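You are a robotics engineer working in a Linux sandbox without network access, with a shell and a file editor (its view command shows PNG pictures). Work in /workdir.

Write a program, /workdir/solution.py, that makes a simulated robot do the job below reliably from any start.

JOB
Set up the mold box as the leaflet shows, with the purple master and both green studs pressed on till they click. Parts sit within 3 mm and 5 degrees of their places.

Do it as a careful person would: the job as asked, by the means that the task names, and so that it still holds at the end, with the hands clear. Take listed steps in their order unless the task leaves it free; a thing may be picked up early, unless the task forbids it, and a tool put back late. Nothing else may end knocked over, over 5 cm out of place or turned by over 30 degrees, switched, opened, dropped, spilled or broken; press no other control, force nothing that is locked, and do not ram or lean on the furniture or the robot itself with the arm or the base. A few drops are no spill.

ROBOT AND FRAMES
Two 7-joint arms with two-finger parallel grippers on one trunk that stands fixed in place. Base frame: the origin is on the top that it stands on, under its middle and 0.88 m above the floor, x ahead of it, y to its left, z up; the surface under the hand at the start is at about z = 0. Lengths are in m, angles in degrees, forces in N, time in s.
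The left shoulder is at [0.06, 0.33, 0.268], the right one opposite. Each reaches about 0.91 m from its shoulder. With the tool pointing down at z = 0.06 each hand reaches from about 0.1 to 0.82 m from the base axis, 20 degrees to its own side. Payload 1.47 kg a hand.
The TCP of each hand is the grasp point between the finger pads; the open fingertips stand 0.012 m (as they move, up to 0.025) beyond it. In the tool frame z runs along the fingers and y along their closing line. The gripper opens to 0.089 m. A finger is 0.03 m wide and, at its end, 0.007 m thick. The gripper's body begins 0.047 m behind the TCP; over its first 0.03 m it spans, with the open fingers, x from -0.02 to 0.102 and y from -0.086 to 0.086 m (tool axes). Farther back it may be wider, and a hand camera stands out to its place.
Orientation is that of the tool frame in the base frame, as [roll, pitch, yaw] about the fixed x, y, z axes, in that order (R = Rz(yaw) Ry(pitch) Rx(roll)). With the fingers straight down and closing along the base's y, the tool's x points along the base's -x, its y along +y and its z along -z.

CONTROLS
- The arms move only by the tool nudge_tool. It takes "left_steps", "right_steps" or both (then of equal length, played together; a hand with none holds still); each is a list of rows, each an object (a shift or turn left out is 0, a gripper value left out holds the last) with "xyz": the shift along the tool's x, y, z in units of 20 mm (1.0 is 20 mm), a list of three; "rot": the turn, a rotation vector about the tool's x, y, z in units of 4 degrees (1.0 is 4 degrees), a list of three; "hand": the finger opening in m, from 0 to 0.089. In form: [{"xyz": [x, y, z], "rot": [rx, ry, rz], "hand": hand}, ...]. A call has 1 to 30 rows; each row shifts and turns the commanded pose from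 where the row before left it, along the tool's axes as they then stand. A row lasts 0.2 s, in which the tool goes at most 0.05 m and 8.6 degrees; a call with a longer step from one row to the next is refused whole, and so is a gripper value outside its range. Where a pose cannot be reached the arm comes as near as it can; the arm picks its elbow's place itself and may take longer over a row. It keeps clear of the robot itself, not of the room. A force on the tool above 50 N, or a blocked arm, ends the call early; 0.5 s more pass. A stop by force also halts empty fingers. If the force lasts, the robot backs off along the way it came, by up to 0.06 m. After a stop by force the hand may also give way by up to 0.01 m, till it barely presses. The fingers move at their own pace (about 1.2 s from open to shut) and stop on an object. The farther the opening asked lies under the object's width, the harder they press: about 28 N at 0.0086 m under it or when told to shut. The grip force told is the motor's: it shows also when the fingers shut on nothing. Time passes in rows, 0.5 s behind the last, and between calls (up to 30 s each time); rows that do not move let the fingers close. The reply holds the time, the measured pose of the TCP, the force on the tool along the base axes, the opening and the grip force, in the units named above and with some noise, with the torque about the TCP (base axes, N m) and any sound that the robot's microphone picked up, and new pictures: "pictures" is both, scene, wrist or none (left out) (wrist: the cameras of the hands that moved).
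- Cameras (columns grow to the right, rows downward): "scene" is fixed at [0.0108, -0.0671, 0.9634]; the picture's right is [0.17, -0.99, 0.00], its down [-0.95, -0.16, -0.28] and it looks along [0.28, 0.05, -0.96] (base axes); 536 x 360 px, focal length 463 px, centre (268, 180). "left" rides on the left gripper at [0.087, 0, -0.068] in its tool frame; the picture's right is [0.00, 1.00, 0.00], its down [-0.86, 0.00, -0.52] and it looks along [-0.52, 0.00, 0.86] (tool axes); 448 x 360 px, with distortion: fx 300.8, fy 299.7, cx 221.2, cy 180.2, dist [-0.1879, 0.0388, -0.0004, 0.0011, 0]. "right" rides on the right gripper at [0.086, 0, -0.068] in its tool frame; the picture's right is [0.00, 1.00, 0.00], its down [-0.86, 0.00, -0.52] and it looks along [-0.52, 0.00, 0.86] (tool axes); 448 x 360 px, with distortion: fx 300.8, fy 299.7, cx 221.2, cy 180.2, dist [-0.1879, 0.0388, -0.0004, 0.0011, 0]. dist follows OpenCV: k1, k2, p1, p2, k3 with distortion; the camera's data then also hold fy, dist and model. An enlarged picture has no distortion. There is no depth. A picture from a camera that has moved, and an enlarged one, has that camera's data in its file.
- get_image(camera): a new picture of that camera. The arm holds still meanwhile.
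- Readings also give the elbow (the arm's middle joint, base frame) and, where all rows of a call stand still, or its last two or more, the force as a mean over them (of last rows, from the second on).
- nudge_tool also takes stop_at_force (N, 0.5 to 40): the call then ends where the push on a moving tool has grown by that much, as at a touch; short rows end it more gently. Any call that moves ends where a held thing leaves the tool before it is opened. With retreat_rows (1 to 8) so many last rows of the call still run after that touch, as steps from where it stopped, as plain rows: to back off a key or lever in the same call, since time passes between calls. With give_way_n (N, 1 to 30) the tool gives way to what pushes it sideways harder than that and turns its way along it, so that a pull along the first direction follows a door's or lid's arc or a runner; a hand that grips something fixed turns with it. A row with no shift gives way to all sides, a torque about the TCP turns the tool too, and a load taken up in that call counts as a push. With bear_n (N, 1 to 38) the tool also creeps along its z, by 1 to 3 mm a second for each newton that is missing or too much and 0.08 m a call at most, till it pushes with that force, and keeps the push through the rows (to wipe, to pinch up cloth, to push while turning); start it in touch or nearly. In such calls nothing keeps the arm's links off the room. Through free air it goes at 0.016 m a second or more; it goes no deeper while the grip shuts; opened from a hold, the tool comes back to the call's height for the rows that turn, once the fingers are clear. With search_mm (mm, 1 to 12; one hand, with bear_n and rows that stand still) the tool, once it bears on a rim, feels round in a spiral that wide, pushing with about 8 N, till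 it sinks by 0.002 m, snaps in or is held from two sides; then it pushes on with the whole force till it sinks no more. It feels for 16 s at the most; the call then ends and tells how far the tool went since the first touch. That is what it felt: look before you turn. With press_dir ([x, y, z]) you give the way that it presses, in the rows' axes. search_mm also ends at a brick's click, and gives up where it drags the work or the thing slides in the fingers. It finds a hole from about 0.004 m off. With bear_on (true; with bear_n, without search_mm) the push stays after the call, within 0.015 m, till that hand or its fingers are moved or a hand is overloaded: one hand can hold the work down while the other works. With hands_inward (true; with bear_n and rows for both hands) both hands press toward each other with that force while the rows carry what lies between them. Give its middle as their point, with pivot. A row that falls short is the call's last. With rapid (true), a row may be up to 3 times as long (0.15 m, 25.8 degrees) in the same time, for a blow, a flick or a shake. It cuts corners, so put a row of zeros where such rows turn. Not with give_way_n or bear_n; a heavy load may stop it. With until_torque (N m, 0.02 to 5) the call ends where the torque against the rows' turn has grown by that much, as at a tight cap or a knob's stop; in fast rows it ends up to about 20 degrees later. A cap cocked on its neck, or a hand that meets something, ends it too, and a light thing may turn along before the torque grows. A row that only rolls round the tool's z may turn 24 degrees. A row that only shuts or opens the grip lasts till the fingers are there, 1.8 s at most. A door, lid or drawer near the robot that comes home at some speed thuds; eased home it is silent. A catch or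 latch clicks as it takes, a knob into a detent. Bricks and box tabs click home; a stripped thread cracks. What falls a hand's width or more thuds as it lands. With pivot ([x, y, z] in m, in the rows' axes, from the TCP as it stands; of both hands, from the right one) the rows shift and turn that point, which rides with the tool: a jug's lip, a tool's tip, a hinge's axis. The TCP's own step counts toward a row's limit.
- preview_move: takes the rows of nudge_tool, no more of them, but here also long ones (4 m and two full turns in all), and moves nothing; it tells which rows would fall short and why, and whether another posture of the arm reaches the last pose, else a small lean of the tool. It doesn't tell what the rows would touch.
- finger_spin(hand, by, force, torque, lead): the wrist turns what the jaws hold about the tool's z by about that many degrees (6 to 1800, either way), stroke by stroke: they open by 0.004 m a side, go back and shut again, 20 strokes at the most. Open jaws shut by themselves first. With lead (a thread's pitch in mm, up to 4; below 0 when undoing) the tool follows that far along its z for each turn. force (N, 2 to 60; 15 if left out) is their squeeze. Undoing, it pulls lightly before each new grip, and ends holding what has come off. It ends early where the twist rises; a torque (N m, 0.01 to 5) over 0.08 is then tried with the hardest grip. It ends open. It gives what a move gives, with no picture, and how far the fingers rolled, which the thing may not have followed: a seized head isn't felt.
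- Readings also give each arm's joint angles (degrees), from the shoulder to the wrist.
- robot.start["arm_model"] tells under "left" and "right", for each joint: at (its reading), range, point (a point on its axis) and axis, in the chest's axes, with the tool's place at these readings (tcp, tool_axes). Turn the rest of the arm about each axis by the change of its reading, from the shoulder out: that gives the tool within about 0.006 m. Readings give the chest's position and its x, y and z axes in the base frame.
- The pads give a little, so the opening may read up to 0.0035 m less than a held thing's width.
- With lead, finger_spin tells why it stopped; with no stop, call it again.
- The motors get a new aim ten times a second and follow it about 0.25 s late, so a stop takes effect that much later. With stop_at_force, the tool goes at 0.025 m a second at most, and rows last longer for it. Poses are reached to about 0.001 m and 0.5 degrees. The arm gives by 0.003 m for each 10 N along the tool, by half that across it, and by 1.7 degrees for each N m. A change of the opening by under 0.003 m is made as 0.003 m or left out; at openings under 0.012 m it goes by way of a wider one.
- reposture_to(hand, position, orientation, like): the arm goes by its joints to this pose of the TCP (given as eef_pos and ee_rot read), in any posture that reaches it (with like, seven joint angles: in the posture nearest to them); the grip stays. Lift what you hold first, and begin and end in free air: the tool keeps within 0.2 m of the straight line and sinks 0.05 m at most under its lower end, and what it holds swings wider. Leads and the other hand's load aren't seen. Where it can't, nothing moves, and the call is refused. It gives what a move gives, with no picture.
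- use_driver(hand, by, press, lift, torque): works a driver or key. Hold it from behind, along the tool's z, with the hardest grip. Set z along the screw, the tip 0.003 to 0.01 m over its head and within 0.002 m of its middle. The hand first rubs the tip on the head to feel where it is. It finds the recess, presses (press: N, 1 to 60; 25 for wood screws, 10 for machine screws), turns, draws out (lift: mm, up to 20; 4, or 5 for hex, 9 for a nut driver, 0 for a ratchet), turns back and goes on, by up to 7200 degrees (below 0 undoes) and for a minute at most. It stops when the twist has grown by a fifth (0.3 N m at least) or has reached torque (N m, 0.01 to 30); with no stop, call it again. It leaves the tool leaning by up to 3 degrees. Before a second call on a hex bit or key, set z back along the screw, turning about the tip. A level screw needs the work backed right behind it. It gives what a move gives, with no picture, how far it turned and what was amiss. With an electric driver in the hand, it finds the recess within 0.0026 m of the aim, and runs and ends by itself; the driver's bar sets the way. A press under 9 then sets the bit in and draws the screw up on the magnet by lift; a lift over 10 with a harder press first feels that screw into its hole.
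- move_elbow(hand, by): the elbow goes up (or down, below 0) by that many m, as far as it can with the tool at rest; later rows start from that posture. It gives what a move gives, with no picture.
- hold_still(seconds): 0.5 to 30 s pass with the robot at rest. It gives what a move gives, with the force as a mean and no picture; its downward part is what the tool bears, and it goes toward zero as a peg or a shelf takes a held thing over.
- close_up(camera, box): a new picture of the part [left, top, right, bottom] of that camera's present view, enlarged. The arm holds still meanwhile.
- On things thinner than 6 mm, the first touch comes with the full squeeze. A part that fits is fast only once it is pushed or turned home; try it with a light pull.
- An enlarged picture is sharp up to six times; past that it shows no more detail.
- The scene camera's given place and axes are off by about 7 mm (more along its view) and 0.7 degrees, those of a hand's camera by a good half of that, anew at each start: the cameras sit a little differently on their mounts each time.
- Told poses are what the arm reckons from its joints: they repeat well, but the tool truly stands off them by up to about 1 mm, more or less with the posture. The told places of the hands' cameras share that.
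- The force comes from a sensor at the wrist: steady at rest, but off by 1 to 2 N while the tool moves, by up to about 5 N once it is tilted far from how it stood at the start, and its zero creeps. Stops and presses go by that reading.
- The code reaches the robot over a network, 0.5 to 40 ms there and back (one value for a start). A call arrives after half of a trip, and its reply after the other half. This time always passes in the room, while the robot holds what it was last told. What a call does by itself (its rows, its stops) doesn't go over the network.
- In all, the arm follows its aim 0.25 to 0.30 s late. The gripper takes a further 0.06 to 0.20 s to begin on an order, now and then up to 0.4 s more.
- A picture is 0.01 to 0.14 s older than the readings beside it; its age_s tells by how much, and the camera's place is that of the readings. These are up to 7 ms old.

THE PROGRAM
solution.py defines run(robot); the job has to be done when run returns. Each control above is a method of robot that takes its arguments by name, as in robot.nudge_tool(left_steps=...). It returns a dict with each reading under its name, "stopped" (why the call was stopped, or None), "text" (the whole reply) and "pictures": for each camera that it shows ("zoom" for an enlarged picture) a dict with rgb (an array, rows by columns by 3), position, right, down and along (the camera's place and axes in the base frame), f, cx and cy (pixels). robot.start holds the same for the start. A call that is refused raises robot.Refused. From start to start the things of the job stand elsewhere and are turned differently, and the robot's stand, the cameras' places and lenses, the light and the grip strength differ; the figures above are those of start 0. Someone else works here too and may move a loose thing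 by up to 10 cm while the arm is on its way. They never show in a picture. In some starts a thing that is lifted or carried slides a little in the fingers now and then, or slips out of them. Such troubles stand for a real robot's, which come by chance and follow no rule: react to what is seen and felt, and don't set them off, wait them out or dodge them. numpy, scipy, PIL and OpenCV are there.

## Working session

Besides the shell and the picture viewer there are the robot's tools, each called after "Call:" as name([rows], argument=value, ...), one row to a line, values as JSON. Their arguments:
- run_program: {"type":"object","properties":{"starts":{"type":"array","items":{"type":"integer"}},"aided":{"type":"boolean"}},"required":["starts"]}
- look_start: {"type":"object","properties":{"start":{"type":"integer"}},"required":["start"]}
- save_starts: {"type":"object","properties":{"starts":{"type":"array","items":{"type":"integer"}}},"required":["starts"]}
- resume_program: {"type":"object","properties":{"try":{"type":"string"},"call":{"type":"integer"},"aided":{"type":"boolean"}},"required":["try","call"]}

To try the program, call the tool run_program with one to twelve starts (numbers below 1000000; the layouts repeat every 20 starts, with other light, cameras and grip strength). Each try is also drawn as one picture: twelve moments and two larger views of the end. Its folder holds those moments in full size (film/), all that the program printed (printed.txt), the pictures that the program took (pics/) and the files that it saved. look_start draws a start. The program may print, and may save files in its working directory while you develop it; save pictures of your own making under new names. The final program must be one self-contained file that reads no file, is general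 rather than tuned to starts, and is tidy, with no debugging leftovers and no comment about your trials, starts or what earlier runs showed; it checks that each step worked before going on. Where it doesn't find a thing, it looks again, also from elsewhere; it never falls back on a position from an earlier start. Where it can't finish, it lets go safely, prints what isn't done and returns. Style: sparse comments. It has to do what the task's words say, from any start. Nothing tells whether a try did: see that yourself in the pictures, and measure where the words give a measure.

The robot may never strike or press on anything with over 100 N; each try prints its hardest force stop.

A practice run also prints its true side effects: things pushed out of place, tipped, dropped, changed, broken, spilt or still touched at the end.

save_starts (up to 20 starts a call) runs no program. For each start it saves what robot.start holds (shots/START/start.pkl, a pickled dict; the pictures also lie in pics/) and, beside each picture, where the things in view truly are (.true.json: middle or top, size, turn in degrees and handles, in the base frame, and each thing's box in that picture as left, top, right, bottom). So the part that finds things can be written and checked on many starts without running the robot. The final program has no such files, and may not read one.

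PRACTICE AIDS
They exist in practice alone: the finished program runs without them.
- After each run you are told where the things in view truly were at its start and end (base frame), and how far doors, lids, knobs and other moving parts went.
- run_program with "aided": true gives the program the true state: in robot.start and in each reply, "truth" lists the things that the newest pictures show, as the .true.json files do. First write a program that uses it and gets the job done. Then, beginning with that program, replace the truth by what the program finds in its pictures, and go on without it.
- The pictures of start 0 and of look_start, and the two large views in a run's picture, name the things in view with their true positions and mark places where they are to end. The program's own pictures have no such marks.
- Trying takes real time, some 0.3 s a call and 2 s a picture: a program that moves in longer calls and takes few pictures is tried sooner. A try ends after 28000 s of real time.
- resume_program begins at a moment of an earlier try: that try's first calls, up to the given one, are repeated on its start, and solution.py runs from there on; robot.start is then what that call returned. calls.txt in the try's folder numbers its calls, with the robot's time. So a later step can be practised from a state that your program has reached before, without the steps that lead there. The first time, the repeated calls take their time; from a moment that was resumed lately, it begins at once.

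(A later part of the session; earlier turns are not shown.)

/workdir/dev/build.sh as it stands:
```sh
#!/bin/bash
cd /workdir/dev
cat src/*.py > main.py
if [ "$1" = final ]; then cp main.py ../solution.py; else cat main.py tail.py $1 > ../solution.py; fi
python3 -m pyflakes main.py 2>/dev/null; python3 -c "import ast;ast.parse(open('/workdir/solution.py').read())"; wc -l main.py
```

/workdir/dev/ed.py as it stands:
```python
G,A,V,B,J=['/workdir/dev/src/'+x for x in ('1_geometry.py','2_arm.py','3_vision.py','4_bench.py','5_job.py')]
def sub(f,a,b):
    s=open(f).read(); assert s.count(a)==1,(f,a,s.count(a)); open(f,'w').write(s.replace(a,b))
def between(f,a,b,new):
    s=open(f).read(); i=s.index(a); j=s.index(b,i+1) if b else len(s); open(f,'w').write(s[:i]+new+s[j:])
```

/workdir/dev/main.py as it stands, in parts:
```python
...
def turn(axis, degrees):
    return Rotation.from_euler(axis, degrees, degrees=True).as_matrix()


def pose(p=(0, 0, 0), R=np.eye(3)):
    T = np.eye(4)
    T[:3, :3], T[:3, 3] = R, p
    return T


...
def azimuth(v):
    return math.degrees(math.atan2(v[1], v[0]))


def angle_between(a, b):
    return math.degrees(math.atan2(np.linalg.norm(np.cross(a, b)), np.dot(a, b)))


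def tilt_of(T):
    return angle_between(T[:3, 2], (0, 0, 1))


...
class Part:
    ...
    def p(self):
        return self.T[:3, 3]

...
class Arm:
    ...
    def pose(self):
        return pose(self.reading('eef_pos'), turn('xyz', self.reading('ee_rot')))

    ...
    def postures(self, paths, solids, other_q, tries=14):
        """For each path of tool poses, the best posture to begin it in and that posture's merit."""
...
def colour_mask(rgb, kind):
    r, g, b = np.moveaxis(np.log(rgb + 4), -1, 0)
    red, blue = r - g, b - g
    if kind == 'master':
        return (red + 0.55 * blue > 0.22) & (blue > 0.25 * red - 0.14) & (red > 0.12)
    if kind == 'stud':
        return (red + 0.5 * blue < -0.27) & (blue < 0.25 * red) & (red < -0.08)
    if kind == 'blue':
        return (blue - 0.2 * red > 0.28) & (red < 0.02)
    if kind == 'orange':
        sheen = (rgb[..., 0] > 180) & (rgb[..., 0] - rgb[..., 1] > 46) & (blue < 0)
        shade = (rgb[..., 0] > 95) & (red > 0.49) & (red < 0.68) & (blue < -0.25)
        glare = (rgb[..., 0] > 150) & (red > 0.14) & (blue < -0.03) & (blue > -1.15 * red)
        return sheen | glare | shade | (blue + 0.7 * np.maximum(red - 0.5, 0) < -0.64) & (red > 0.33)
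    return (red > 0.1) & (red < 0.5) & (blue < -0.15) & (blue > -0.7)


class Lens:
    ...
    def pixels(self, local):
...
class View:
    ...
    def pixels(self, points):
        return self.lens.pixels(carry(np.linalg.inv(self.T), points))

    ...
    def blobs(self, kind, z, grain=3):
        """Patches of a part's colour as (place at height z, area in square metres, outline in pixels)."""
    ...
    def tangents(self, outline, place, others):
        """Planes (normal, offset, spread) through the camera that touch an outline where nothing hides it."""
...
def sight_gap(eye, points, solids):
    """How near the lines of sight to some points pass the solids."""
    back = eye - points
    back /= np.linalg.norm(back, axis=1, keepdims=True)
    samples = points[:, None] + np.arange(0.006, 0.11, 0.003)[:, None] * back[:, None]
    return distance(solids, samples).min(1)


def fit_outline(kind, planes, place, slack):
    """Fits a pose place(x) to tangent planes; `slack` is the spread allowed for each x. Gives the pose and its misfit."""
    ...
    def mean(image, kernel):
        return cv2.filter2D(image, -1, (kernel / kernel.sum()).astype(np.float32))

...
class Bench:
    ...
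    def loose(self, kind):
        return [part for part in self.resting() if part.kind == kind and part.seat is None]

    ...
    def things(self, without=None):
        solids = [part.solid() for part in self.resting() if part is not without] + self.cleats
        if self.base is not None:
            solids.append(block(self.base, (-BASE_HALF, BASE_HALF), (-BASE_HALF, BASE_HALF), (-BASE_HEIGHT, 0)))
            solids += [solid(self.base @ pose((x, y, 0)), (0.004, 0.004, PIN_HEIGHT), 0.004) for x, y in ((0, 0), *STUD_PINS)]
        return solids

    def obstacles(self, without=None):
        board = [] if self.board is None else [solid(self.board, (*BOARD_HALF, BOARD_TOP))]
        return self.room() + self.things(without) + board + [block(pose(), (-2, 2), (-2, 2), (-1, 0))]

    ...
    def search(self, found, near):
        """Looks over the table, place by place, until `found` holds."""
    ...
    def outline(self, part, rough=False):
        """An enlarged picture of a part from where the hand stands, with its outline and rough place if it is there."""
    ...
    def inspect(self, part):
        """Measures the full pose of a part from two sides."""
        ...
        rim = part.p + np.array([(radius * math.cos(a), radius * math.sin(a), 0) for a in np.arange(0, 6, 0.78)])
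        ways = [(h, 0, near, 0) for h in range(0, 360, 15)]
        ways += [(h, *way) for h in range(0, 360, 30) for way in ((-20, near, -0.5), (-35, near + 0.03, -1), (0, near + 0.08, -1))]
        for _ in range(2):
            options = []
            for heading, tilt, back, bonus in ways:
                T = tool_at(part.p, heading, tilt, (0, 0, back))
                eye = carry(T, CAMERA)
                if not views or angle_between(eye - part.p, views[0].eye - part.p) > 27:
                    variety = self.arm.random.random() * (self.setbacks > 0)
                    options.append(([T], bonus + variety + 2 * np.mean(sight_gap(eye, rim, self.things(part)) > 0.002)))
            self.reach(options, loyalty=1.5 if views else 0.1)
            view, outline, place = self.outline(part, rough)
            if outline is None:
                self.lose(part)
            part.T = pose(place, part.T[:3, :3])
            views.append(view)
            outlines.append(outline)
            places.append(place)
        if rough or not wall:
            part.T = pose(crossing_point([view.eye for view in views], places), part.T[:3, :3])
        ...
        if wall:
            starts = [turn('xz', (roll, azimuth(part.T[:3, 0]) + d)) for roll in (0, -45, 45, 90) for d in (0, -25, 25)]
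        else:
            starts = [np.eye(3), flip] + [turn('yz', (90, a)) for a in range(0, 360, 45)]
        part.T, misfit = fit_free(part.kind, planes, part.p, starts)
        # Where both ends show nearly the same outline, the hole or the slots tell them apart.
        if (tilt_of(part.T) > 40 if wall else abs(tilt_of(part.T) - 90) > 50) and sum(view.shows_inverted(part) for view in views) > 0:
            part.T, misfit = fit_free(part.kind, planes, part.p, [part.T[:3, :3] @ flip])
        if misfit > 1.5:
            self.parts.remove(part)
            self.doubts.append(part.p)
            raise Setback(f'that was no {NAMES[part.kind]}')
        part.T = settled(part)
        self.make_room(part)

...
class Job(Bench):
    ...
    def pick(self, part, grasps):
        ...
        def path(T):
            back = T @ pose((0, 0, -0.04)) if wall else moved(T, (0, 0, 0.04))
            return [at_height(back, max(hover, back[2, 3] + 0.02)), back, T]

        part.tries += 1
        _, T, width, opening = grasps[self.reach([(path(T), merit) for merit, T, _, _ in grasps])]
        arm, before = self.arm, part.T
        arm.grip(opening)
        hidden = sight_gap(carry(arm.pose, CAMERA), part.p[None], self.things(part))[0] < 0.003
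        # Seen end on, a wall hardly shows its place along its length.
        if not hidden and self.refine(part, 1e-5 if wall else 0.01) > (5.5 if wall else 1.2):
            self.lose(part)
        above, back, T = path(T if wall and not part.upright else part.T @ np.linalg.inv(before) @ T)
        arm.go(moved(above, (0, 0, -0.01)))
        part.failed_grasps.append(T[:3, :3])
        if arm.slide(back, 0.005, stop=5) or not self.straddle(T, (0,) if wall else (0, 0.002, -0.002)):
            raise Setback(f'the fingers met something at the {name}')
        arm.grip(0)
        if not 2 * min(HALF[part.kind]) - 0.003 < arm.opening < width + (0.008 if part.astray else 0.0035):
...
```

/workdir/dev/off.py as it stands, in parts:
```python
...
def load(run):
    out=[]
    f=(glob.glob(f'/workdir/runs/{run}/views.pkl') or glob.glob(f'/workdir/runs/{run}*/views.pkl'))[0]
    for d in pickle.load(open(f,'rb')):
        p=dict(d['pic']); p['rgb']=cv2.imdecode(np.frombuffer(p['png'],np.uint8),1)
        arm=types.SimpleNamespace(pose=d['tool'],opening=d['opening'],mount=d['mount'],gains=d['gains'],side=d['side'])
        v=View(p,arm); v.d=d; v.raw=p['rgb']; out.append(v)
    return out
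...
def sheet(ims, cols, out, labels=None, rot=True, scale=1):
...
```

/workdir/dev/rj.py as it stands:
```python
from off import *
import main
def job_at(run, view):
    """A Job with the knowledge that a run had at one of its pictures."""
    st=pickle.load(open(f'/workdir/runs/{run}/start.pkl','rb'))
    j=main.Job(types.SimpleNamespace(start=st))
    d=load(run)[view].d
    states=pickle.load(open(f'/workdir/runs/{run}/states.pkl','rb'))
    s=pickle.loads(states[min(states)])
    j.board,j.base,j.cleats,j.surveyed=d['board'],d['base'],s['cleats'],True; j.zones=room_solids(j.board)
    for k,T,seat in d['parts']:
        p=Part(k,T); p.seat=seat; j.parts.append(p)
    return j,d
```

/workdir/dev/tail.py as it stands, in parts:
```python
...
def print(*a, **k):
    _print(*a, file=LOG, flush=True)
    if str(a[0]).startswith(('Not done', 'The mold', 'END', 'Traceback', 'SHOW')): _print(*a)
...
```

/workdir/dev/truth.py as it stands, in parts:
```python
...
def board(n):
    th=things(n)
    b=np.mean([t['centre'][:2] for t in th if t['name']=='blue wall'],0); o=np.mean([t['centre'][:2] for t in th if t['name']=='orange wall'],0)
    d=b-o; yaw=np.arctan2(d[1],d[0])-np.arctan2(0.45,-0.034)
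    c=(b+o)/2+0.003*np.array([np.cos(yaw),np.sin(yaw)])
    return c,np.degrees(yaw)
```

View /workdir/v/a.png

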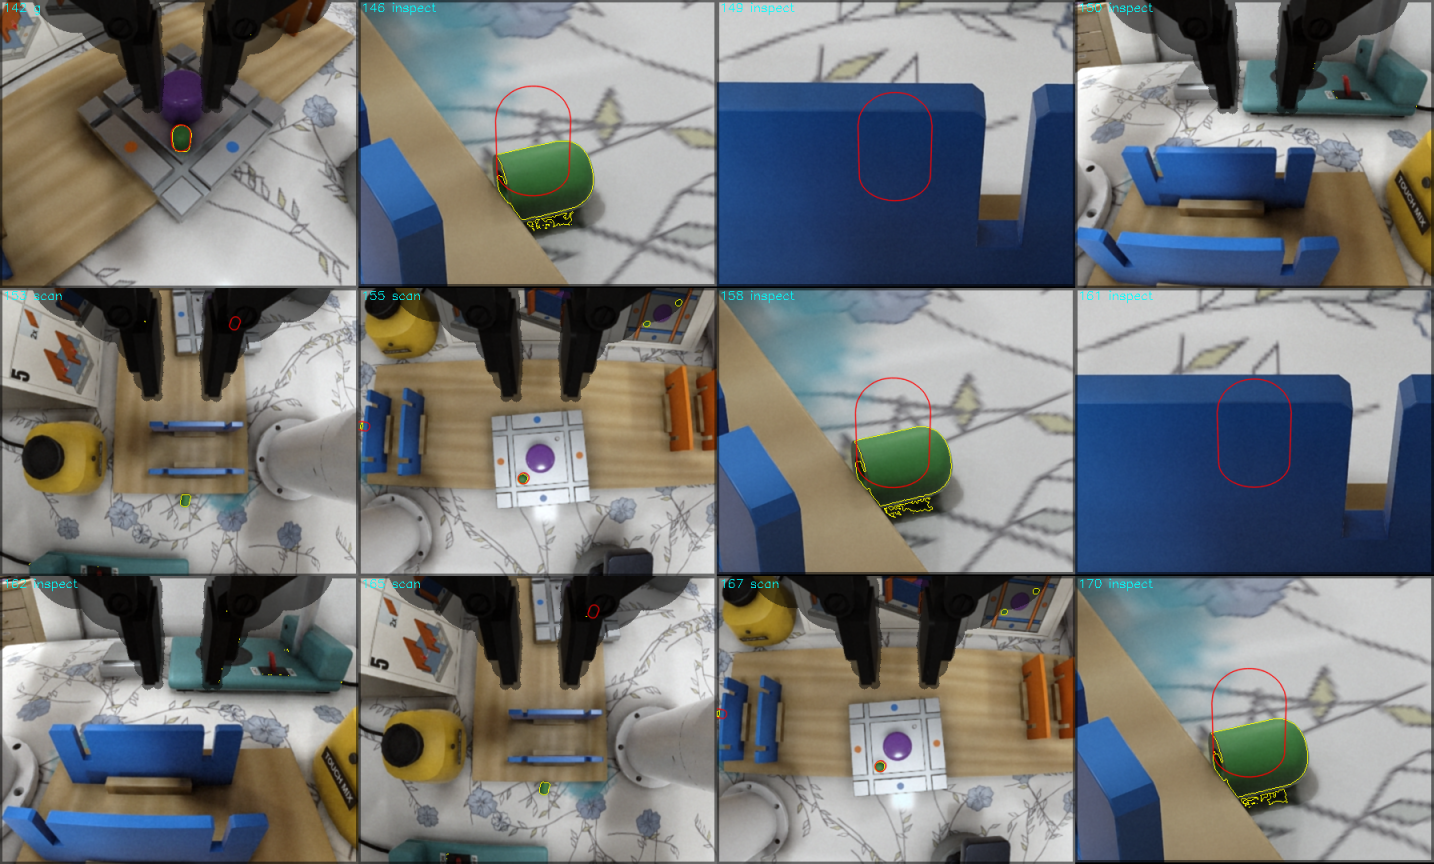

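```bash
cd /workdir/runs; awk '$1>=318 && $1<=352' 040_start127/moves.txt | sed 's/\[[^]]*\] *\(\[[^]]*\] [0-9.]* \)/\1/' | cut -c1-150; echo; awk '$1>=380 && $1<=390' 040_start127/moves.txt | sed 's/\[[^]]*\] *\(\[[^]]*\] [0-9.]* \)/\1/' | cut -c1-150; echo;  awk '$1>=325 && $1<=342' 040_start139/moves.txt | sed 's/\[[^]]*\] *\(\[[^]]*\] [0-9.]* \)/\1/' | cut -c1-150
```

```text
318 nudge_tool right [0.3021, -0.0497, 0.1551] [-179.9, -0.2, 179.8] [-0.5, 0.4, 0.0] 0.0059 (1, 4) None
319 nudge_tool right [0.2913, -0.0595, 0.1556] [-179.9, -0.2, 179.8] [-0.3, 0.3, -0.2] 0.0059 (3, 4) None
320 nudge_tool right [0.2911, -0.0595, 0.1419] [-179.9, -0.2, 179.8] [-0.3, 0.3, 0.0] 0.0059 (3, 4) None
321 nudge_tool right [0.2918, -0.0586, 0.1304] [-179.9, -0.1, 179.8] [-0.4, 0.0, 1.0] 0.0059 (7, 3) stopped in row 6 (right hand): the force on the to
322 nudge_tool right [0.2912, -0.0596, 0.133] [-179.9, -0.2, 179.8] [-0.3, 0.1, -0.1] 0.0059 (1, None) None
323 nudge_tool right [0.3015, -0.0483, 0.1333] [-179.9, -0.2, -179.6] [-0.2, 0.1, 0.0] 0.0059 (3, 8) None
324 nudge_tool right [0.3017, -0.0493, 0.107] [-179.9, -0.2, -179.7] [-0.4, 0.0, 0.0] 0.0059 (23, 7) stopped in row 16 (right hand): the force on the 
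325 nudge_tool right [0.3018, -0.0501, 0.108] [-180.0, -0.2, -179.6] [-0.1, 0.6, -0.1] 0.0059 (1, 8) None
326 nudge_tool right [0.3013, -0.0508, 0.0882] [-179.9, -0.2, -179.6] [-0.2, 0.5, -0.1] 0.0059 (10, 7) None
327 nudge_tool right [0.3017, -0.0498, 0.0884] [-179.9, -0.2, 179.9] [-0.1, 0.1, -0.1] 0.0059 (1, 8) None
328 nudge_tool right [0.3023, -0.0496, 0.0825] [-179.9, -0.3, 179.8] [-0.4, -0.1, 1.1] 0.0059 (9, 7) stopped in row 6 (right hand): the force on the t
329 nudge_tool right [0.3015, -0.051, 0.0824] [179.9, -0.2, 179.9] [-0.6, 2.8, 0.3] 0.0059 (1, 8) None
330 nudge_tool right [0.3016, -0.0511, 0.0824] [179.8, -0.2, 179.9] [-0.1, 1.2, 1.0] 0.0059 (6, 7) stopped in row 3 (right hand): the force on the too
331 nudge_tool right [0.3017, -0.0492, 0.0823] [-179.7, -0.3, 179.8] [0.8, -4.0, 2.5] 0.0059 (1, 8) None
332 nudge_tool right [0.3018, -0.0488, 0.0823] [-179.4, -0.3, 179.8] [-1.3, -2.7, 3.0] 0.0059 (6, 7) stopped in row 3 (right hand): the force on the t
333 nudge_tool right [0.3018, -0.0492, 0.0823] [-179.8, -0.3, 179.8] [-0.3, -0.6, 0.8] 0.0059 (1, 8) None
334 nudge_tool right [0.3017, -0.0493, 0.0823] [-179.9, -0.3, 179.9] [-0.4, 0.0, 0.6] 0.0059 (6, 7) stopped in row 3 (right hand): the force on the to
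335 nudge_tool right [0.3004, -0.0496, 0.0827] [-180.0, 0.1, 179.8] [2.3, -0.1, 0.0] 0.0059 (1, 8) None
336 nudge_tool right [0.3004, -0.0495, 0.0826] [-179.9, 0.0, 179.8] [2.1, -0.5, 1.4] 0.0059 (6, 7) stopped in row 3 (right hand): the force on the too
337 nudge_tool right [0.3025, -0.0492, 0.0822] [-179.9, -0.3, 179.8] [-3.3, -0.3, 1.6] 0.0059 (2, 8) None
338 nudge_tool right [0.3025, -0.0494, 0.0822] [-180.0, -0.3, 179.9] [-2.8, 0.3, 1.1] 0.0059 (6, 7) stopped in row 3 (right hand): the force on the to
339 nudge_tool right [0.3019, -0.0514, 0.0826] [179.6, 0.1, 179.9] [0.2, 4.2, -1.5] 0.0059 (1, 8) None
340 nudge_tool right [0.3022, -0.0517, 0.0822] [179.3, -0.2, 179.9] [-0.4, 3.0, -0.1] 0.0059 (6, 7) stopped in row 4 (right hand): the force on the to
341 nudge_tool right [0.3019, -0.0488, 0.0824] [-179.4, 0.0, 179.8] [0.7, -5.3, 3.2] 0.0059 (2, 8) None
342 nudge_tool right [0.3019, -0.0484, 0.0823] [-179.4, -0.1, 179.8] [1.3, -2.7, 2.1] 0.0059 (6, 7) stopped in row 3 (right hand): the force on the to
343 nudge_tool right [0.3017, -0.0492, 0.0823] [-180.0, 0.0, 179.8] [0.0, 1.2, 0.5] 0.0059 (1, 8) None
344 nudge_tool right [0.3017, -0.0493, 0.0822] [-179.9, -0.1, 179.8] [-0.1, 0.3, 0.9] 0.0059 (6, 7) stopped in row 3 (right hand): the force on the to
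345 nudge_tool right [0.2988, -0.0494, 0.083] [-180.0, 0.6, 179.5] [5.5, -0.6, -0.1] 0.0059 (1, 8) None
346 nudge_tool right [0.2989, -0.0494, 0.0827] [-180.0, 0.5, 179.6] [2.1, -0.1, 0.4] 0.0059 (6, 7) stopped in row 4 (right hand): the force on the too
347 nudge_tool right [0.3019, -0.0493, 0.0823] [-179.9, -0.2, 179.7] [0.1, 0.4, 0.3] 0.0059 (2, 8) stopped in row 2 (right hand): the force on the too
348 nudge_tool right [0.3017, -0.0492, 0.0823] [-179.9, -0.3, 179.8] [-0.5, 0.0, 1.1] 0.0059 (7, 7) stopped in row 3 (right hand): the force on the to
349 nudge_tool right [0.3013, -0.0493, 0.0823] [-179.9, -0.2, 179.8] [0.7, -0.2, 0.3] 0.0059 (1, 8) None
350 nudge_tool right [0.3011, -0.0493, 0.0824] [-179.9, -0.2, 179.8] [-0.5, 0.1, 1.1] 0.0059 (6, 7) stopped in row 3 (right hand): the force on the to
351 nudge_tool right [0.3009, -0.0492, 0.1594] [-179.9, -0.3, 179.8] [-0.3, 0.1, -0.1] 0.0059 (7, None) None
352 reposture_to right [0.3061, -0.1312, 0.1595] [-179.8, 0.2, 179.7] [-0.2, 0.4, -0.2] 0.0059 [54.0, -26.0, -15.0, 153.0, -8.0, 53.0, -134.0] None

380 nudge_tool right [0.2912, -0.0589, 0.1555] [-179.9, -0.2, 179.8] [-0.3, 0.3, -0.1] 0.0059 (3, 4) None
381 nudge_tool right [0.2914, -0.0593, 0.1415] [-179.8, -0.2, 179.8] [-0.4, 0.4, -0.4] 0.0059 (3, 4) None
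382 nudge_tool right [0.2918, -0.0587, 0.1298] [-179.9, -0.2, 179.8] [-0.4, 0.8, 0.7] 0.0059 (7, 3) stopped in row 6 (right hand): the force on the to
383 nudge_tool right [0.2917, -0.0593, 0.1331] [-179.9, -0.2, 179.8] [-0.4, 0.4, -0.2] 0.0059 (1, None) None
384 nudge_tool right [0.3015, -0.0487, 0.1328] [-179.9, -0.2, 179.8] [-0.4, 0.2, 0.0] 0.0059 (3, 8) None
385 nudge_tool right [0.3016, -0.0493, 0.1012] [-179.9, -0.2, 179.8] [-0.5, -0.4, 0.3] 0.0059 (23, 7) stopped in row 18 (right hand): the force on the
386 nudge_tool right [0.301, -0.0508, 0.1016] [-180.0, -0.2, 179.8] [-0.5, 1.0, 0.2] 0.0059 (1, 8) None
387 nudge_tool right [0.3008, -0.0512, 0.0878] [-179.9, -0.2, 179.8] [-0.5, 0.4, -0.4] 0.0059 (7, 7) None
388 nudge_tool right [0.3015, -0.0494, 0.0888] [-179.9, -0.2, 179.8] [-0.2, -0.5, -0.1] 0.0059 (1, 8) None
389 nudge_tool right [0.3013, -0.0493, 0.0759] [-179.9, -0.2, 179.8] [-0.1, 0.4, 0.3] 0.0059 (9, 7) stopped in row 9 (right hand): the force on the to
390 nudge_tool right [0.3013, -0.0494, 0.0758] [-179.9, -0.2, 179.8] [-0.4, 0.5, 0.1] 0.0159 (1, None) None

325 nudge_tool right [0.2025, 0.0035, 0.1552] [-180.0, -0.1, -19.0] [0.4, 0.7, -0.6] 0.0061 (3, 4) None
326 nudge_tool right [0.2025, 0.004, 0.1417] [-180.0, -0.1, -19.0] [0.4, 0.6, -0.4] 0.0061 (3, 4) None
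327 nudge_tool right [0.2025, 0.0038, 0.1298] [-180.0, -0.1, -19.0] [0.7, 0.7, 0.5] 0.0061 (7, 3) stopped in row 6 (right hand): the force on the tool
328 nudge_tool right [0.2023, 0.0036, 0.1327] [-180.0, -0.1, -19.0] [0.4, 0.7, -0.8] 0.0061 (1, None) None
329 nudge_tool right [0.2156, 0.0109, 0.1329] [-180.0, -0.1, -19.0] [0.2, 0.6, -0.7] 0.0061 (3, 8) None
330 nudge_tool right [0.2153, 0.0101, 0.087] [-180.0, -0.1, -19.0] [0.3, 0.4, -0.6] 0.0061 (23, 7) None
331 nudge_tool right [0.2154, 0.0101, 0.0869] [-180.0, -0.1, -19.0] [0.3, 0.4, -0.5] 0.0061 (1, 8) None
332 nudge_tool right [0.2154, 0.0104, 0.0809] [179.9, -0.3, -19.1] [0.3, 0.4, -0.2] 0.0061 (9, 7) stopped in row 6 (right hand): the force on the tool
333 nudge_tool right [0.2157, 0.0109, 0.0809] [179.7, -0.3, -19.0] [-1.8, -0.8, 0.8] 0.0061 (1, 8) None
334 nudge_tool right [0.2158, 0.0109, 0.0809] [179.9, -0.3, -19.0] [-0.6, -0.4, 1.0] 0.0061 (6, 7) stopped in row 3 (right hand): the force on the too
335 nudge_tool right [0.2154, 0.0092, 0.0815] [-179.7, -0.1, -18.9] [0.7, 3.7, -1.0] 0.0061 (1, 8) None
336 nudge_tool right [0.2153, 0.0092, 0.081] [-179.6, -0.3, -18.9] [2.1, 2.2, -0.1] 0.0061 (6, 7) stopped in row 4 (right hand): the force on the tool
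337 nudge_tool right [0.2152, 0.0097, 0.081] [179.8, -0.2, -18.9] [-0.8, 0.6, 1.1] 0.0061 (1, 8) None
338 nudge_tool right [0.2155, 0.0099, 0.0809] [179.9, -0.3, -19.0] [0.1, 0.6, 0.1] 0.0061 (6, 7) stopped in row 3 (right hand): the force on the tool 
339 nudge_tool right [0.2162, 0.0096, 0.0808] [179.8, -0.2, -18.9] [-3.2, 1.6, 0.8] 0.0061 (1, 8) None
340 nudge_tool right [0.2162, 0.0096, 0.0808] [179.9, -0.2, -19.0] [-1.9, 1.9, 0.6] 0.0061 (6, 7) stopped in row 4 (right hand): the force on the tool
341 nudge_tool right [0.2141, 0.0101, 0.0813] [180.0, -0.6, -19.1] [3.7, 0.5, -0.2] 0.0061 (1, 8) None
342 nudge_tool right [0.2144, 0.0101, 0.081] [179.8, -0.3, -19.0] [1.7, -0.6, 0.7] 0.0061 (5, 7) stopped in row 3 (right hand): the force on the tool 
```

```bash
cd /workdir/runs; for d in 03[0-6]_* 040_*; do [ -f $d/log.txt ] && python3 - $d <<'E'
import sys,re
L=open(sys.argv[1]+'/log.txt').read().split('\n'); out=[]; cur=None
for l in L:
    if 'HELD blue' in l or 'HELD orange' in l: cur=[l.split()[1][0]]; out.append(cur)
    m=re.search(r'touch 7 at \[(.*)\]',l)
    if m and cur is not None: cur.append(round(float(m.group(1).split()[2])))
print(sys.argv[1],' '.join(''.join([c[0],':',','.join(map(str,c[1:]))]) for c in out))
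E
done
```

```text
030_start42 b:5 b:5 o:5 o:5
030_start43 b:5 b:5 o:5 o:5
030_start44 b:5 b:5 o:5 o:5
030_start47 
030_start50 b:5 b:5 o:5 o:5
031_start100 b:5 b:5 o:5 o:5
031_start101 b:5 b:5 o:5 o:5
031_start102 b:5 b:5 o:5 o:5
031_start103 b:5 b:5 o:5 o:5
031_start104 b:5 b:5 o:5 o:5
031_start105 b:5 b:5 o:5 o:5
031_start106 
031_start107 
031_start108 b:5 b:5 o:5 o:5
031_start109 b:5 b:5 o:5 o:5
032_start104 b:10,5 b:5 o:5 o:5
032_start105 b:5 b:5 o:12,5 o:5
032_start106 b:5 b:5 o:5 o:5
032_start107 b:5 b:5 o:13,5 o:5
032_start110 b:5 b:5 o:5 o:5
032_start111 b:5 b:5 o:5 o:5
032_start112 
032_start113 b:5 b:5 o:5 o:5
032_start114 b:9,5 b:5 o:5 o:5
032_start115 b:5 b:5 o:13,14,5 o:5
033_start112 
034_start112 
035_start112 
036_start112 b:5 b:5 o:13,5 o:5
036_start116 
036_start117 b:5 b:5 o:5 o:5
036_start118 b:5 b:5 o:5 o:5
036_start119 
036_start124 b:5 b:5 o:5 o:5
036_start125 b:5 b:5 o:5 o:5
036_start126 b:5 b:5 o:5 o:5
040_start116 b:5 b:5 o:5 o:5
040_start120 b:5 b:5 o:13,14,5 o:5
040_start121 b:5 b:5 o:5 o:5
040_start122 b:5 b:5 o:5 o:5
040_start123 
040_start124 b:5 b:5 o:5 o:5
040_start127 b:5 b:5 o:19,11,11,11,11,11,11,11,11,11,11,11,11 o:13,5 o:5
040_start139 b:5 b:5 o:10,10,10,10,10,10,10,10,10,10,10,10 o:5 o:5
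```

```bash
cd /workdir/dev; cat > t29.py <<'E'
from off import *
# greenness of stud interior vs. what lies outside the fitted outline, in close views
ims=[]
for run,calls in (('040_start123',(135,141,150)),('040_start116',(146,))):
    for v in load(run):
        if v.d['call'] in calls:
            r,g,b=np.moveaxis(np.log(v.rgb+4),-1,0); s=-((r-g)+0.5*(b-g))
            m=colour_mask(v.rgb,'stud'); print(run,v.d['call'],np.percentile(s[m],[2,5,10,25,50,75,90]).round(2),np.percentile(v.rgb[...,1][m],[2,5,10,25,50,75,90]).round())
            ims+= [np.clip(v.rgb,0,255).astype(np.uint8), cv2.applyColorMap(np.clip(s*200,0,255).astype(np.uint8),cv2.COLORMAP_JET)[...,::-1]]
sheet(ims,4,'../v/a.png',scale=0.8)
E
python3 t29.py
```

```text
040_start123 135 [0.31 0.39 0.54 0.87 0.99 1.03 1.05] [ 47.  53.  59.  78. 115. 127. 135.]
040_start123 141 [0.3  0.34 0.39 0.64 0.82 0.94 1.02] [ 26.  29.  38.  59. 100. 119. 133.]
040_start123 150 [0.3  0.35 0.46 0.69 0.83 0.92 1.01] [ 30.  40.  49.  73. 104. 120. 127.]
040_start116 146 [0.29 0.34 0.42 0.61 0.75 0.93 0.99] [ 19.  30.  44.  60.  97. 124. 145.]
```

View /workdir/v/a.png

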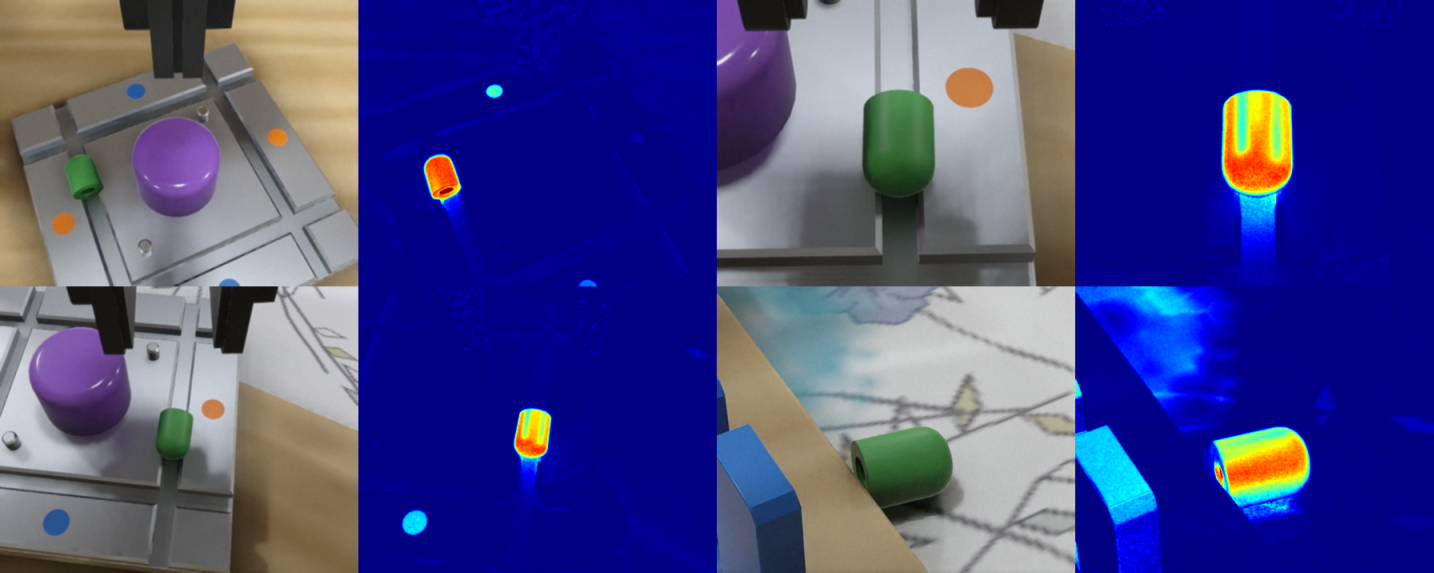

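```bash
cd /workdir/dev; cat > t30.py <<'E'
from off import *
import main, os
old=main.colour_mask
def variant(k,lo,hi):
    def cm(rgb,kind):
        if kind!='stud': return old(rgb,kind)
        r,g,b=np.moveaxis(np.log(rgb+4),-1,0); red,blue=r-g,b-g
        return (red+0.5*blue<np.interp(rgb[...,1],(lo,hi),(-k,-0.27)))&(blue<0.25*red)&(red<-0.08)
    return cm
VS=[old,variant(0.42,40,70),variant(0.5,40,70),variant(0.5,50,90)]
rows=[]
for d in sorted(glob.glob('/workdir/runs/03[0-6]_*')+glob.glob('/workdir/runs/040_*')):
    if not os.path.exists(d+'/views.pkl'): continue
    run=os.path.basename(d)
    for v in load(run):
        if v.d['tag'][-2:]!=['refine','outline'] and 'refine' not in v.d['tag'][-3:]: continue
        c=[(np.linalg.norm(v.pixels(T[:3,3])-np.array(v.rgb.shape[1::-1])/2),k,T) for k,T,s in v.d['parts'] if s is None]
        _,k,T=min(c,key=lambda c:c[0])
        if k!='stud': continue
        res=[]
        for cm in VS:
            main.colour_mask=cm
            bl=[b for b in v.blobs('stud',T[2,3],5) if b[1]>6e-5]
            if not bl: res.append((9,0,0)); continue
            pl,_,o=min(bl,key=lambda b:np.linalg.norm(b[0]-T[:3,3]))
            P=v.tangents(o,pl,[])
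            if len(P)<15: res.append((9,0,0)); continue
            F,m=fit_outline('stud',P,lambda x:pose(T[:3,3]+(*x[:2],0),turn('z',x[2])@T[:3,:3]),(0.01,0.01,5 if tilt_of(T)>45 else 1e-3))
            res.append((m,*F[:2,3]*1000))
        res=np.array(res); rows.append(res)
        if res[:,0].max()>0.3: print(run,v.d['call'],res[:,0].round(2),np.linalg.norm(res[1:,1:]-res[0,1:],axis=1).round(1))
R=np.array(rows); print(len(R),np.median(R[:,:,0],0),np.percentile(np.linalg.norm(R[:,:,1:]-R[:,:1,1:],axis=2),[50,90],axis=0))
E
python3 t30.py
```

```text
030_start42 279 [1.04 1.03 0.99 0.9 ] [0.  0.1 0.1]Traceback (most recent call last):
  File "/workdir/dev/t30.py", line 18, in <module>
    _,k,T=min(c,key=lambda c:c[0])
          ~~~^^^^^^^^^^^^^^^^^^^^^
ValueError: min() iterable argument is empty
```

```bash
cd /workdir/dev; sed -i "s/for k,T,s in v.d\['parts'\] if s is None\]/for k,T,s in v.d['parts']]/; s/if k!='stud': continue/if k!='stud' or 'sits' in v.d['tag']: continue/" t30.py; python3 t30.py
```

```text
030_start42 279 [1.04 1.03 0.99 0.9 ] [0.  0.1 0.1]
030_start43 162 [0.47 0.26 0.29 0.39] [0.4 0.4 0.5]
030_start43 300 [0.35 0.33 0.13 0.22] [0.  0.2 0.2]
030_start44 71 [0.36 0.36 0.36 0.36] [0. 0. 0.]
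030_start50 133 [0.47 0.62 0.72 0.77] [0.3 0.5 0.6]
030_start50 157 [0.38 0.62 0.85 0.85] [0.2 0.7 0.5]
030_start50 224 [0.05 0.17 0.26 0.31] [0.1 0.1 0.2]
031_start100 193 [2.44 2.46 2.48 2.51] [0.1 0.2 0.2]
031_start103 169 [1.03 1.03 1.08 1.15] [0. 0. 0.]
031_start105 141 [1.52 1.55 1.62 1.64] [0. 0. 0.]
031_start105 187 [2.33 2.35 2.36 2.37] [0.1 0.1 0.2]
031_start107 186 [2.33 2.33 2.34 2.36] [0.1 0.2 0.2]
031_start108 222 [2.5  2.52 2.54 2.55] [0.1 0.1 0.2]
032_start105 186 [2.45 2.47 2.48 2.5 ] [0.1 0.1 0.1]
032_start110 166 [2.43 2.43 2.43 2.42] [0.  0.1 0.1]
032_start112 146 [1.56 1.56 1.64 1.68] [0. 0. 0.]
032_start112 162 [1.55 1.56 1.63 1.82] [0.  0.2 0.3]
032_start112 180 [9 9 9 9] [0. 0. 0.]
032_start112 195 [1.43 1.44 1.55 1.56] [0.  0.  0.1]
032_start112 210 [1.48 1.48 1.54 1.54] [0.  0.1 0.1]
032_start112 225 [9 9 9 9] [0. 0. 0.]
032_start112 238 [1.48 1.49 1.59 1.6 ] [0.  0.1 0.1]
032_start112 253 [1.49 1.5  1.57 1.59] [0. 0. 0.]
032_start112 267 [9 9 9 9] [0. 0. 0.]
032_start112 280 [1.45 1.48 1.54 1.54] [0.  0.1 0.1]
032_start114 162 [1.48 1.5  1.52 1.52] [0. 0. 0.]
036_start117 208 [0.37 0.37 0.61 0.72] [0.  0.1 0.1]
036_start124 271 [2.45 2.46 2.46 2.49] [0.1 0.2 0.2]
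036_start125 191 [2.38 2.44 2.49 2.53] [0.1 0.2 0.2]
040_start116 249 [2.48 2.49 2.49 2.5 ] [0.  0.1 0.1]
040_start120 204 [2.54 2.56 2.57 2.6 ] [0.1 0.1 0.2]
040_start123 141 [1.54 0.52 0.27 0.31] [0.2 0.4 0.5]
040_start123 154 [1.55 0.23 0.28 0.32] [0.4 0.4 0.5]
040_start123 166 [1.53 0.18 0.23 0.3 ] [0.3 0.4 0.5]
040_start123 184 [1.55 0.21 0.25 0.31] [0.4 0.4 0.5]
040_start123 199 [1.58 0.2  0.25 0.29] [0.4 0.4 0.5]
040_start123 211 [1.56 0.16 0.23 0.29] [0.3 0.4 0.5]
040_start123 230 [1.58 0.18 0.23 0.28] [0.4 0.4 0.4]
040_start123 249 [1.57 0.21 0.26 0.32] [0.4 0.4 0.5]
040_start123 262 [1.61 0.18 0.23 0.29] [0.3 0.4 0.5]
040_start123 276 [1.59 0.18 0.23 0.27] [0.3 0.4 0.4]
040_start123 295 [1.57 0.17 0.22 0.29] [0.3 0.4 0.5]
040_start123 310 [1.5  0.24 0.3  0.32] [0.4 0.5 0.5]
040_start123 326 [1.51 0.2  0.25 0.32] [0.4 0.4 0.5]
040_start123 345 [1.56 0.18 0.22 0.3 ] [0.3 0.4 0.5]
040_start123 363 [1.59 0.19 0.23 0.29] [0.4 0.4 0.5]
040_start123 378 [1.54 0.2  0.26 0.29] [0.4 0.4 0.4]
040_start127 184 [0.06 0.2  0.29 0.36] [0.1 0.1 0.2]
040_start127 226 [2.22 2.27 2.31 2.35] [0.1 0.2 0.2]
259 [0.0343 0.0377 0.0392 0.0421] [[0.     0.     0.0009 0.0215]
 [0.     0.0973 0.1665 0.226 ]]
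```

```bash
cd /workdir/dev; python3 - <<'E'
from ed import *
sub(V,"""        return (red + 0.5 * blue < -0.27) & (blue""","""        # Its dark mirror image in the base is less green.
        return (red + 0.5 * blue < np.interp(rgb[..., 1], (40, 70), (-0.42, -0.27))) & (blue""")
between(B,"                if not views or angle_between(eye","            view, outline, place = self.outline(part, rough)","""                seen = np.mean(sight_gap(eye, rim, self.things(part)) > 0.002)
                if seen > 0.3 and (not views or angle_between(eye - part.p, views[0].eye - part.p) > 27):
                    options.append(([T], bonus + 3 * seen + self.arm.random.random() * (self.setbacks > 0)))
            self.reach(options, loyalty=1 if views else 0.1)
""")
sub(J,"> (5.5 if wall else 1.2):","> (5.5 if wall else 1.2 + 0.3 * self.setbacks):")
sub(B,"        if misfit > 1.5:\n","        if misfit > 1.5 + 0.05 * self.setbacks:\n")
E
./build.sh; cat > t31.py <<'E'
from rj import *
# reachable inspection views for awkward studs
def views(run,call,p=None):
    vs=load(run); j,d=job_at(run,max(i for i,v in enumerate(vs) if v.d['call']<=call))
    part=min(j.loose('stud'),key=lambda q:np.linalg.norm(q.p[:2]-(d['tool'][:2,3] if p is None else p[:2])))
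    if p is not None: part.T=pose(p)
    def reach(options,**k):
        print(run,part.p-j.board[:3,3],len(options))
        for a in j.arms:
            q,m=a.postures([o[0] for o in options],j.obstacles(),a.REST)
            ok=np.flatnonzero(np.isfinite(m))
            print('  ',a.side,[('%.0f/%.0f/%.0f'%(azimuth(options[i][0][0][:3,0]),math.degrees(math.asin(options[i][0][0][2,0])),options[i][0][0][2,3]*1000),round(options[i][1]+m[i],1)) for i in sorted(ok,key=lambda i:-options[i][1]-m[i])[:9]])
        raise GiveUp
    j.reach=reach
    try: j.inspect(part)
    except GiveUp: pass
views('040_start116',146)
views('040_start116',146,np.array([0.222,0.448,0.016]))
views('040_start116',146,np.array([0.215,0.315,0.016]))
views('040_start116',146,np.array([0.215,0.365,0.016]))
views('040_start116',146,np.array([0.249,-0.135,0.016]))
views('040_start116',146,np.array([0.25,-0.215,0.016]))
views('040_start116',146,np.array([0.12,0.2,0.016]))
E
python3 t31.py
```

```text
1737 main.py
040_start116 [-0.0065  0.2992  0.018 ] 56
   left [('-30/-20/121', np.float64(4.1)), ('-0/-20/121', np.float64(3.6)), ('-30/-35/133', np.float64(3.4)), ('-30/0/208', np.float64(3.2)), ('-60/0/208', np.float64(3.2)), ('-0/0/208', np.float64(3.2)), ('120/0/208', np.float64(3.2)), ('150/0/208', np.float64(3.2)), ('-90/0/208', np.float64(3.1))]
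   right [('-30/-20/121', np.float64(3.7)), ('-30/-35/133', np.float64(3.0)), ('-60/-20/121', np.float64(2.3))]
040_start116 [-0.014  0.36   0.016] 60
   left [('-60/-35/132', np.float64(3.7)), ('-30/-35/132', np.float64(3.4)), ('-60/-20/121', np.float64(2.5)), ('120/-20/121', np.float64(2.4)), ('-90/-35/132', np.float64(0.3)), ('150/-20/121', np.float64(-0.3))]
   right [('-60/-20/121', np.float64(3.7)), ('-60/-35/132', np.float64(3.7)), ('-90/-35/132', np.float64(3.3)), ('-90/-20/121', np.float64(2.8))]
040_start116 [-0.021  0.227  0.016] 44
   left [('-0/-20/121', np.float64(4.2)), ('-0/-35/132', np.float64(3.4)), ('-30/-20/121', np.float64(3.0)), ('30/-20/121', np.float64(2.8)), ('-60/0/208', np.float64(2.6)), ('-90/0/208', np.float64(2.5)), ('-30/0/208', np.float64(2.5)), ('90/0/208', np.float64(2.5)), ('-120/0/208', np.float64(2.5))]
   right [('45/0/128', np.float64(4.7)), ('-45/0/128', np.float64(4.6)), ('30/0/128', np.float64(4.5)), ('-30/0/128', np.float64(4.5)), ('15/0/128', np.float64(4.5)), ('-15/0/128', np.float64(4.4)), ('-0/0/128', np.float64(4.4)), ('60/0/128', np.float64(4.3)), ('-120/0/128', np.float64(4.3))]
040_start116 [-0.021  0.277  0.016] 45
   left [('-0/-20/121', np.float64(3.8)), ('-0/-35/132', np.float64(3.2)), ('-30/0/208', np.float64(2.7)), ('120/0/208', np.float64(2.7)), ('30/0/208', np.float64(2.6)), ('-0/0/208', np.float64(2.6)), ('90/0/208', np.float64(2.5)), ('150/0/208', np.float64(2.2)), ('-60/0/208', np.float64(1.6))]
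   right [('-15/0/128', np.float64(3.7)), ('-0/0/128', np.float64(3.6)), ('135/0/128', np.float64(3.6)), ('105/0/128', np.float64(3.6)), ('90/0/128', np.float64(3.5)), ('120/0/128', np.float64(3.4)), ('45/0/128', np.float64(3.3)), ('150/0/128', np.float64(3.3)), ('15/0/128', np.float64(3.2))]
040_start116 [ 0.013 -0.223  0.016] 44
   left [('150/0/128', np.float64(4.8)), ('165/0/128', np.float64(4.8)), ('-165/0/128', np.float64(4.8)), ('-135/0/128', np.float64(4.8)), ('-150/0/128', np.float64(4.8)), ('180/0/128', np.float64(4.8)), ('-60/0/128', np.float64(4.8)), ('-120/0/128', np.float64(4.8)), ('-45/0/128', np.float64(4.8))]
   right [('180/0/128', np.float64(4.7)), ('-165/0/128', np.float64(4.7)), ('165/0/128', np.float64(4.7)), ('150/0/128', np.float64(4.7)), ('135/0/128', np.float64(4.7)), ('120/0/128', np.float64(4.7)), ('-150/0/128', np.float64(4.7)), ('60/0/128', np.float64(4.7)), ('45/0/128', np.float64(4.7))]
040_start116 [ 0.014 -0.303  0.016] 56
   left [('150/0/128', np.float64(4.7)), ('-150/0/128', np.float64(4.7)), ('-75/0/128', np.float64(4.7)), ('165/0/128', np.float64(4.7)), ('135/0/128', np.float64(4.7)), ('-15/0/128', np.float64(4.7)), ('180/0/128', np.float64(4.7)), ('-60/0/128', np.float64(4.7)), ('-165/0/128', np.float64(4.7))]
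   right [('165/0/128', np.float64(4.5)), ('-165/0/128', np.float64(4.5)), ('180/0/128', np.float64(4.5)), ('150/0/128', np.float64(4.5)), ('135/0/128', np.float64(4.5)), ('-150/0/128', np.float64(4.5)), ('120/0/128', np.float64(4.5)), ('90/0/128', np.float64(4.5)), ('105/0/128', np.float64(4.5))]
040_start116 [-0.116  0.112  0.016] 60
   left [('-60/-20/121', np.float64(4.2)), ('-90/-20/121', np.float64(4.2)), ('-30/-20/121', np.float64(4.1)), ('-30/-35/132', np.float64(3.8)), ('-0/-35/132', np.float64(3.8)), ('-60/-35/132', np.float64(3.8)), ('-150/-35/132', np.float64(3.6)), ('30/-35/132', np.float64(3.6)), ('-0/-20/121', np.float64(3.4))]
   right [('-30/-20/121', np.float64(4.3)), ('-0/-20/121', np.float64(4.3)), ('-60/-20/121', np.float64(4.1)), ('30/-20/121', np.float64(3.9)), ('-30/-35/132', np.float64(3.8)), ('-0/-35/132', np.float64(3.8)), ('-60/-35/132', np.float64(3.7)), ('30/-35/132', np.float64(3.5)), ('180/-35/132', np.float64(1.3))]
```

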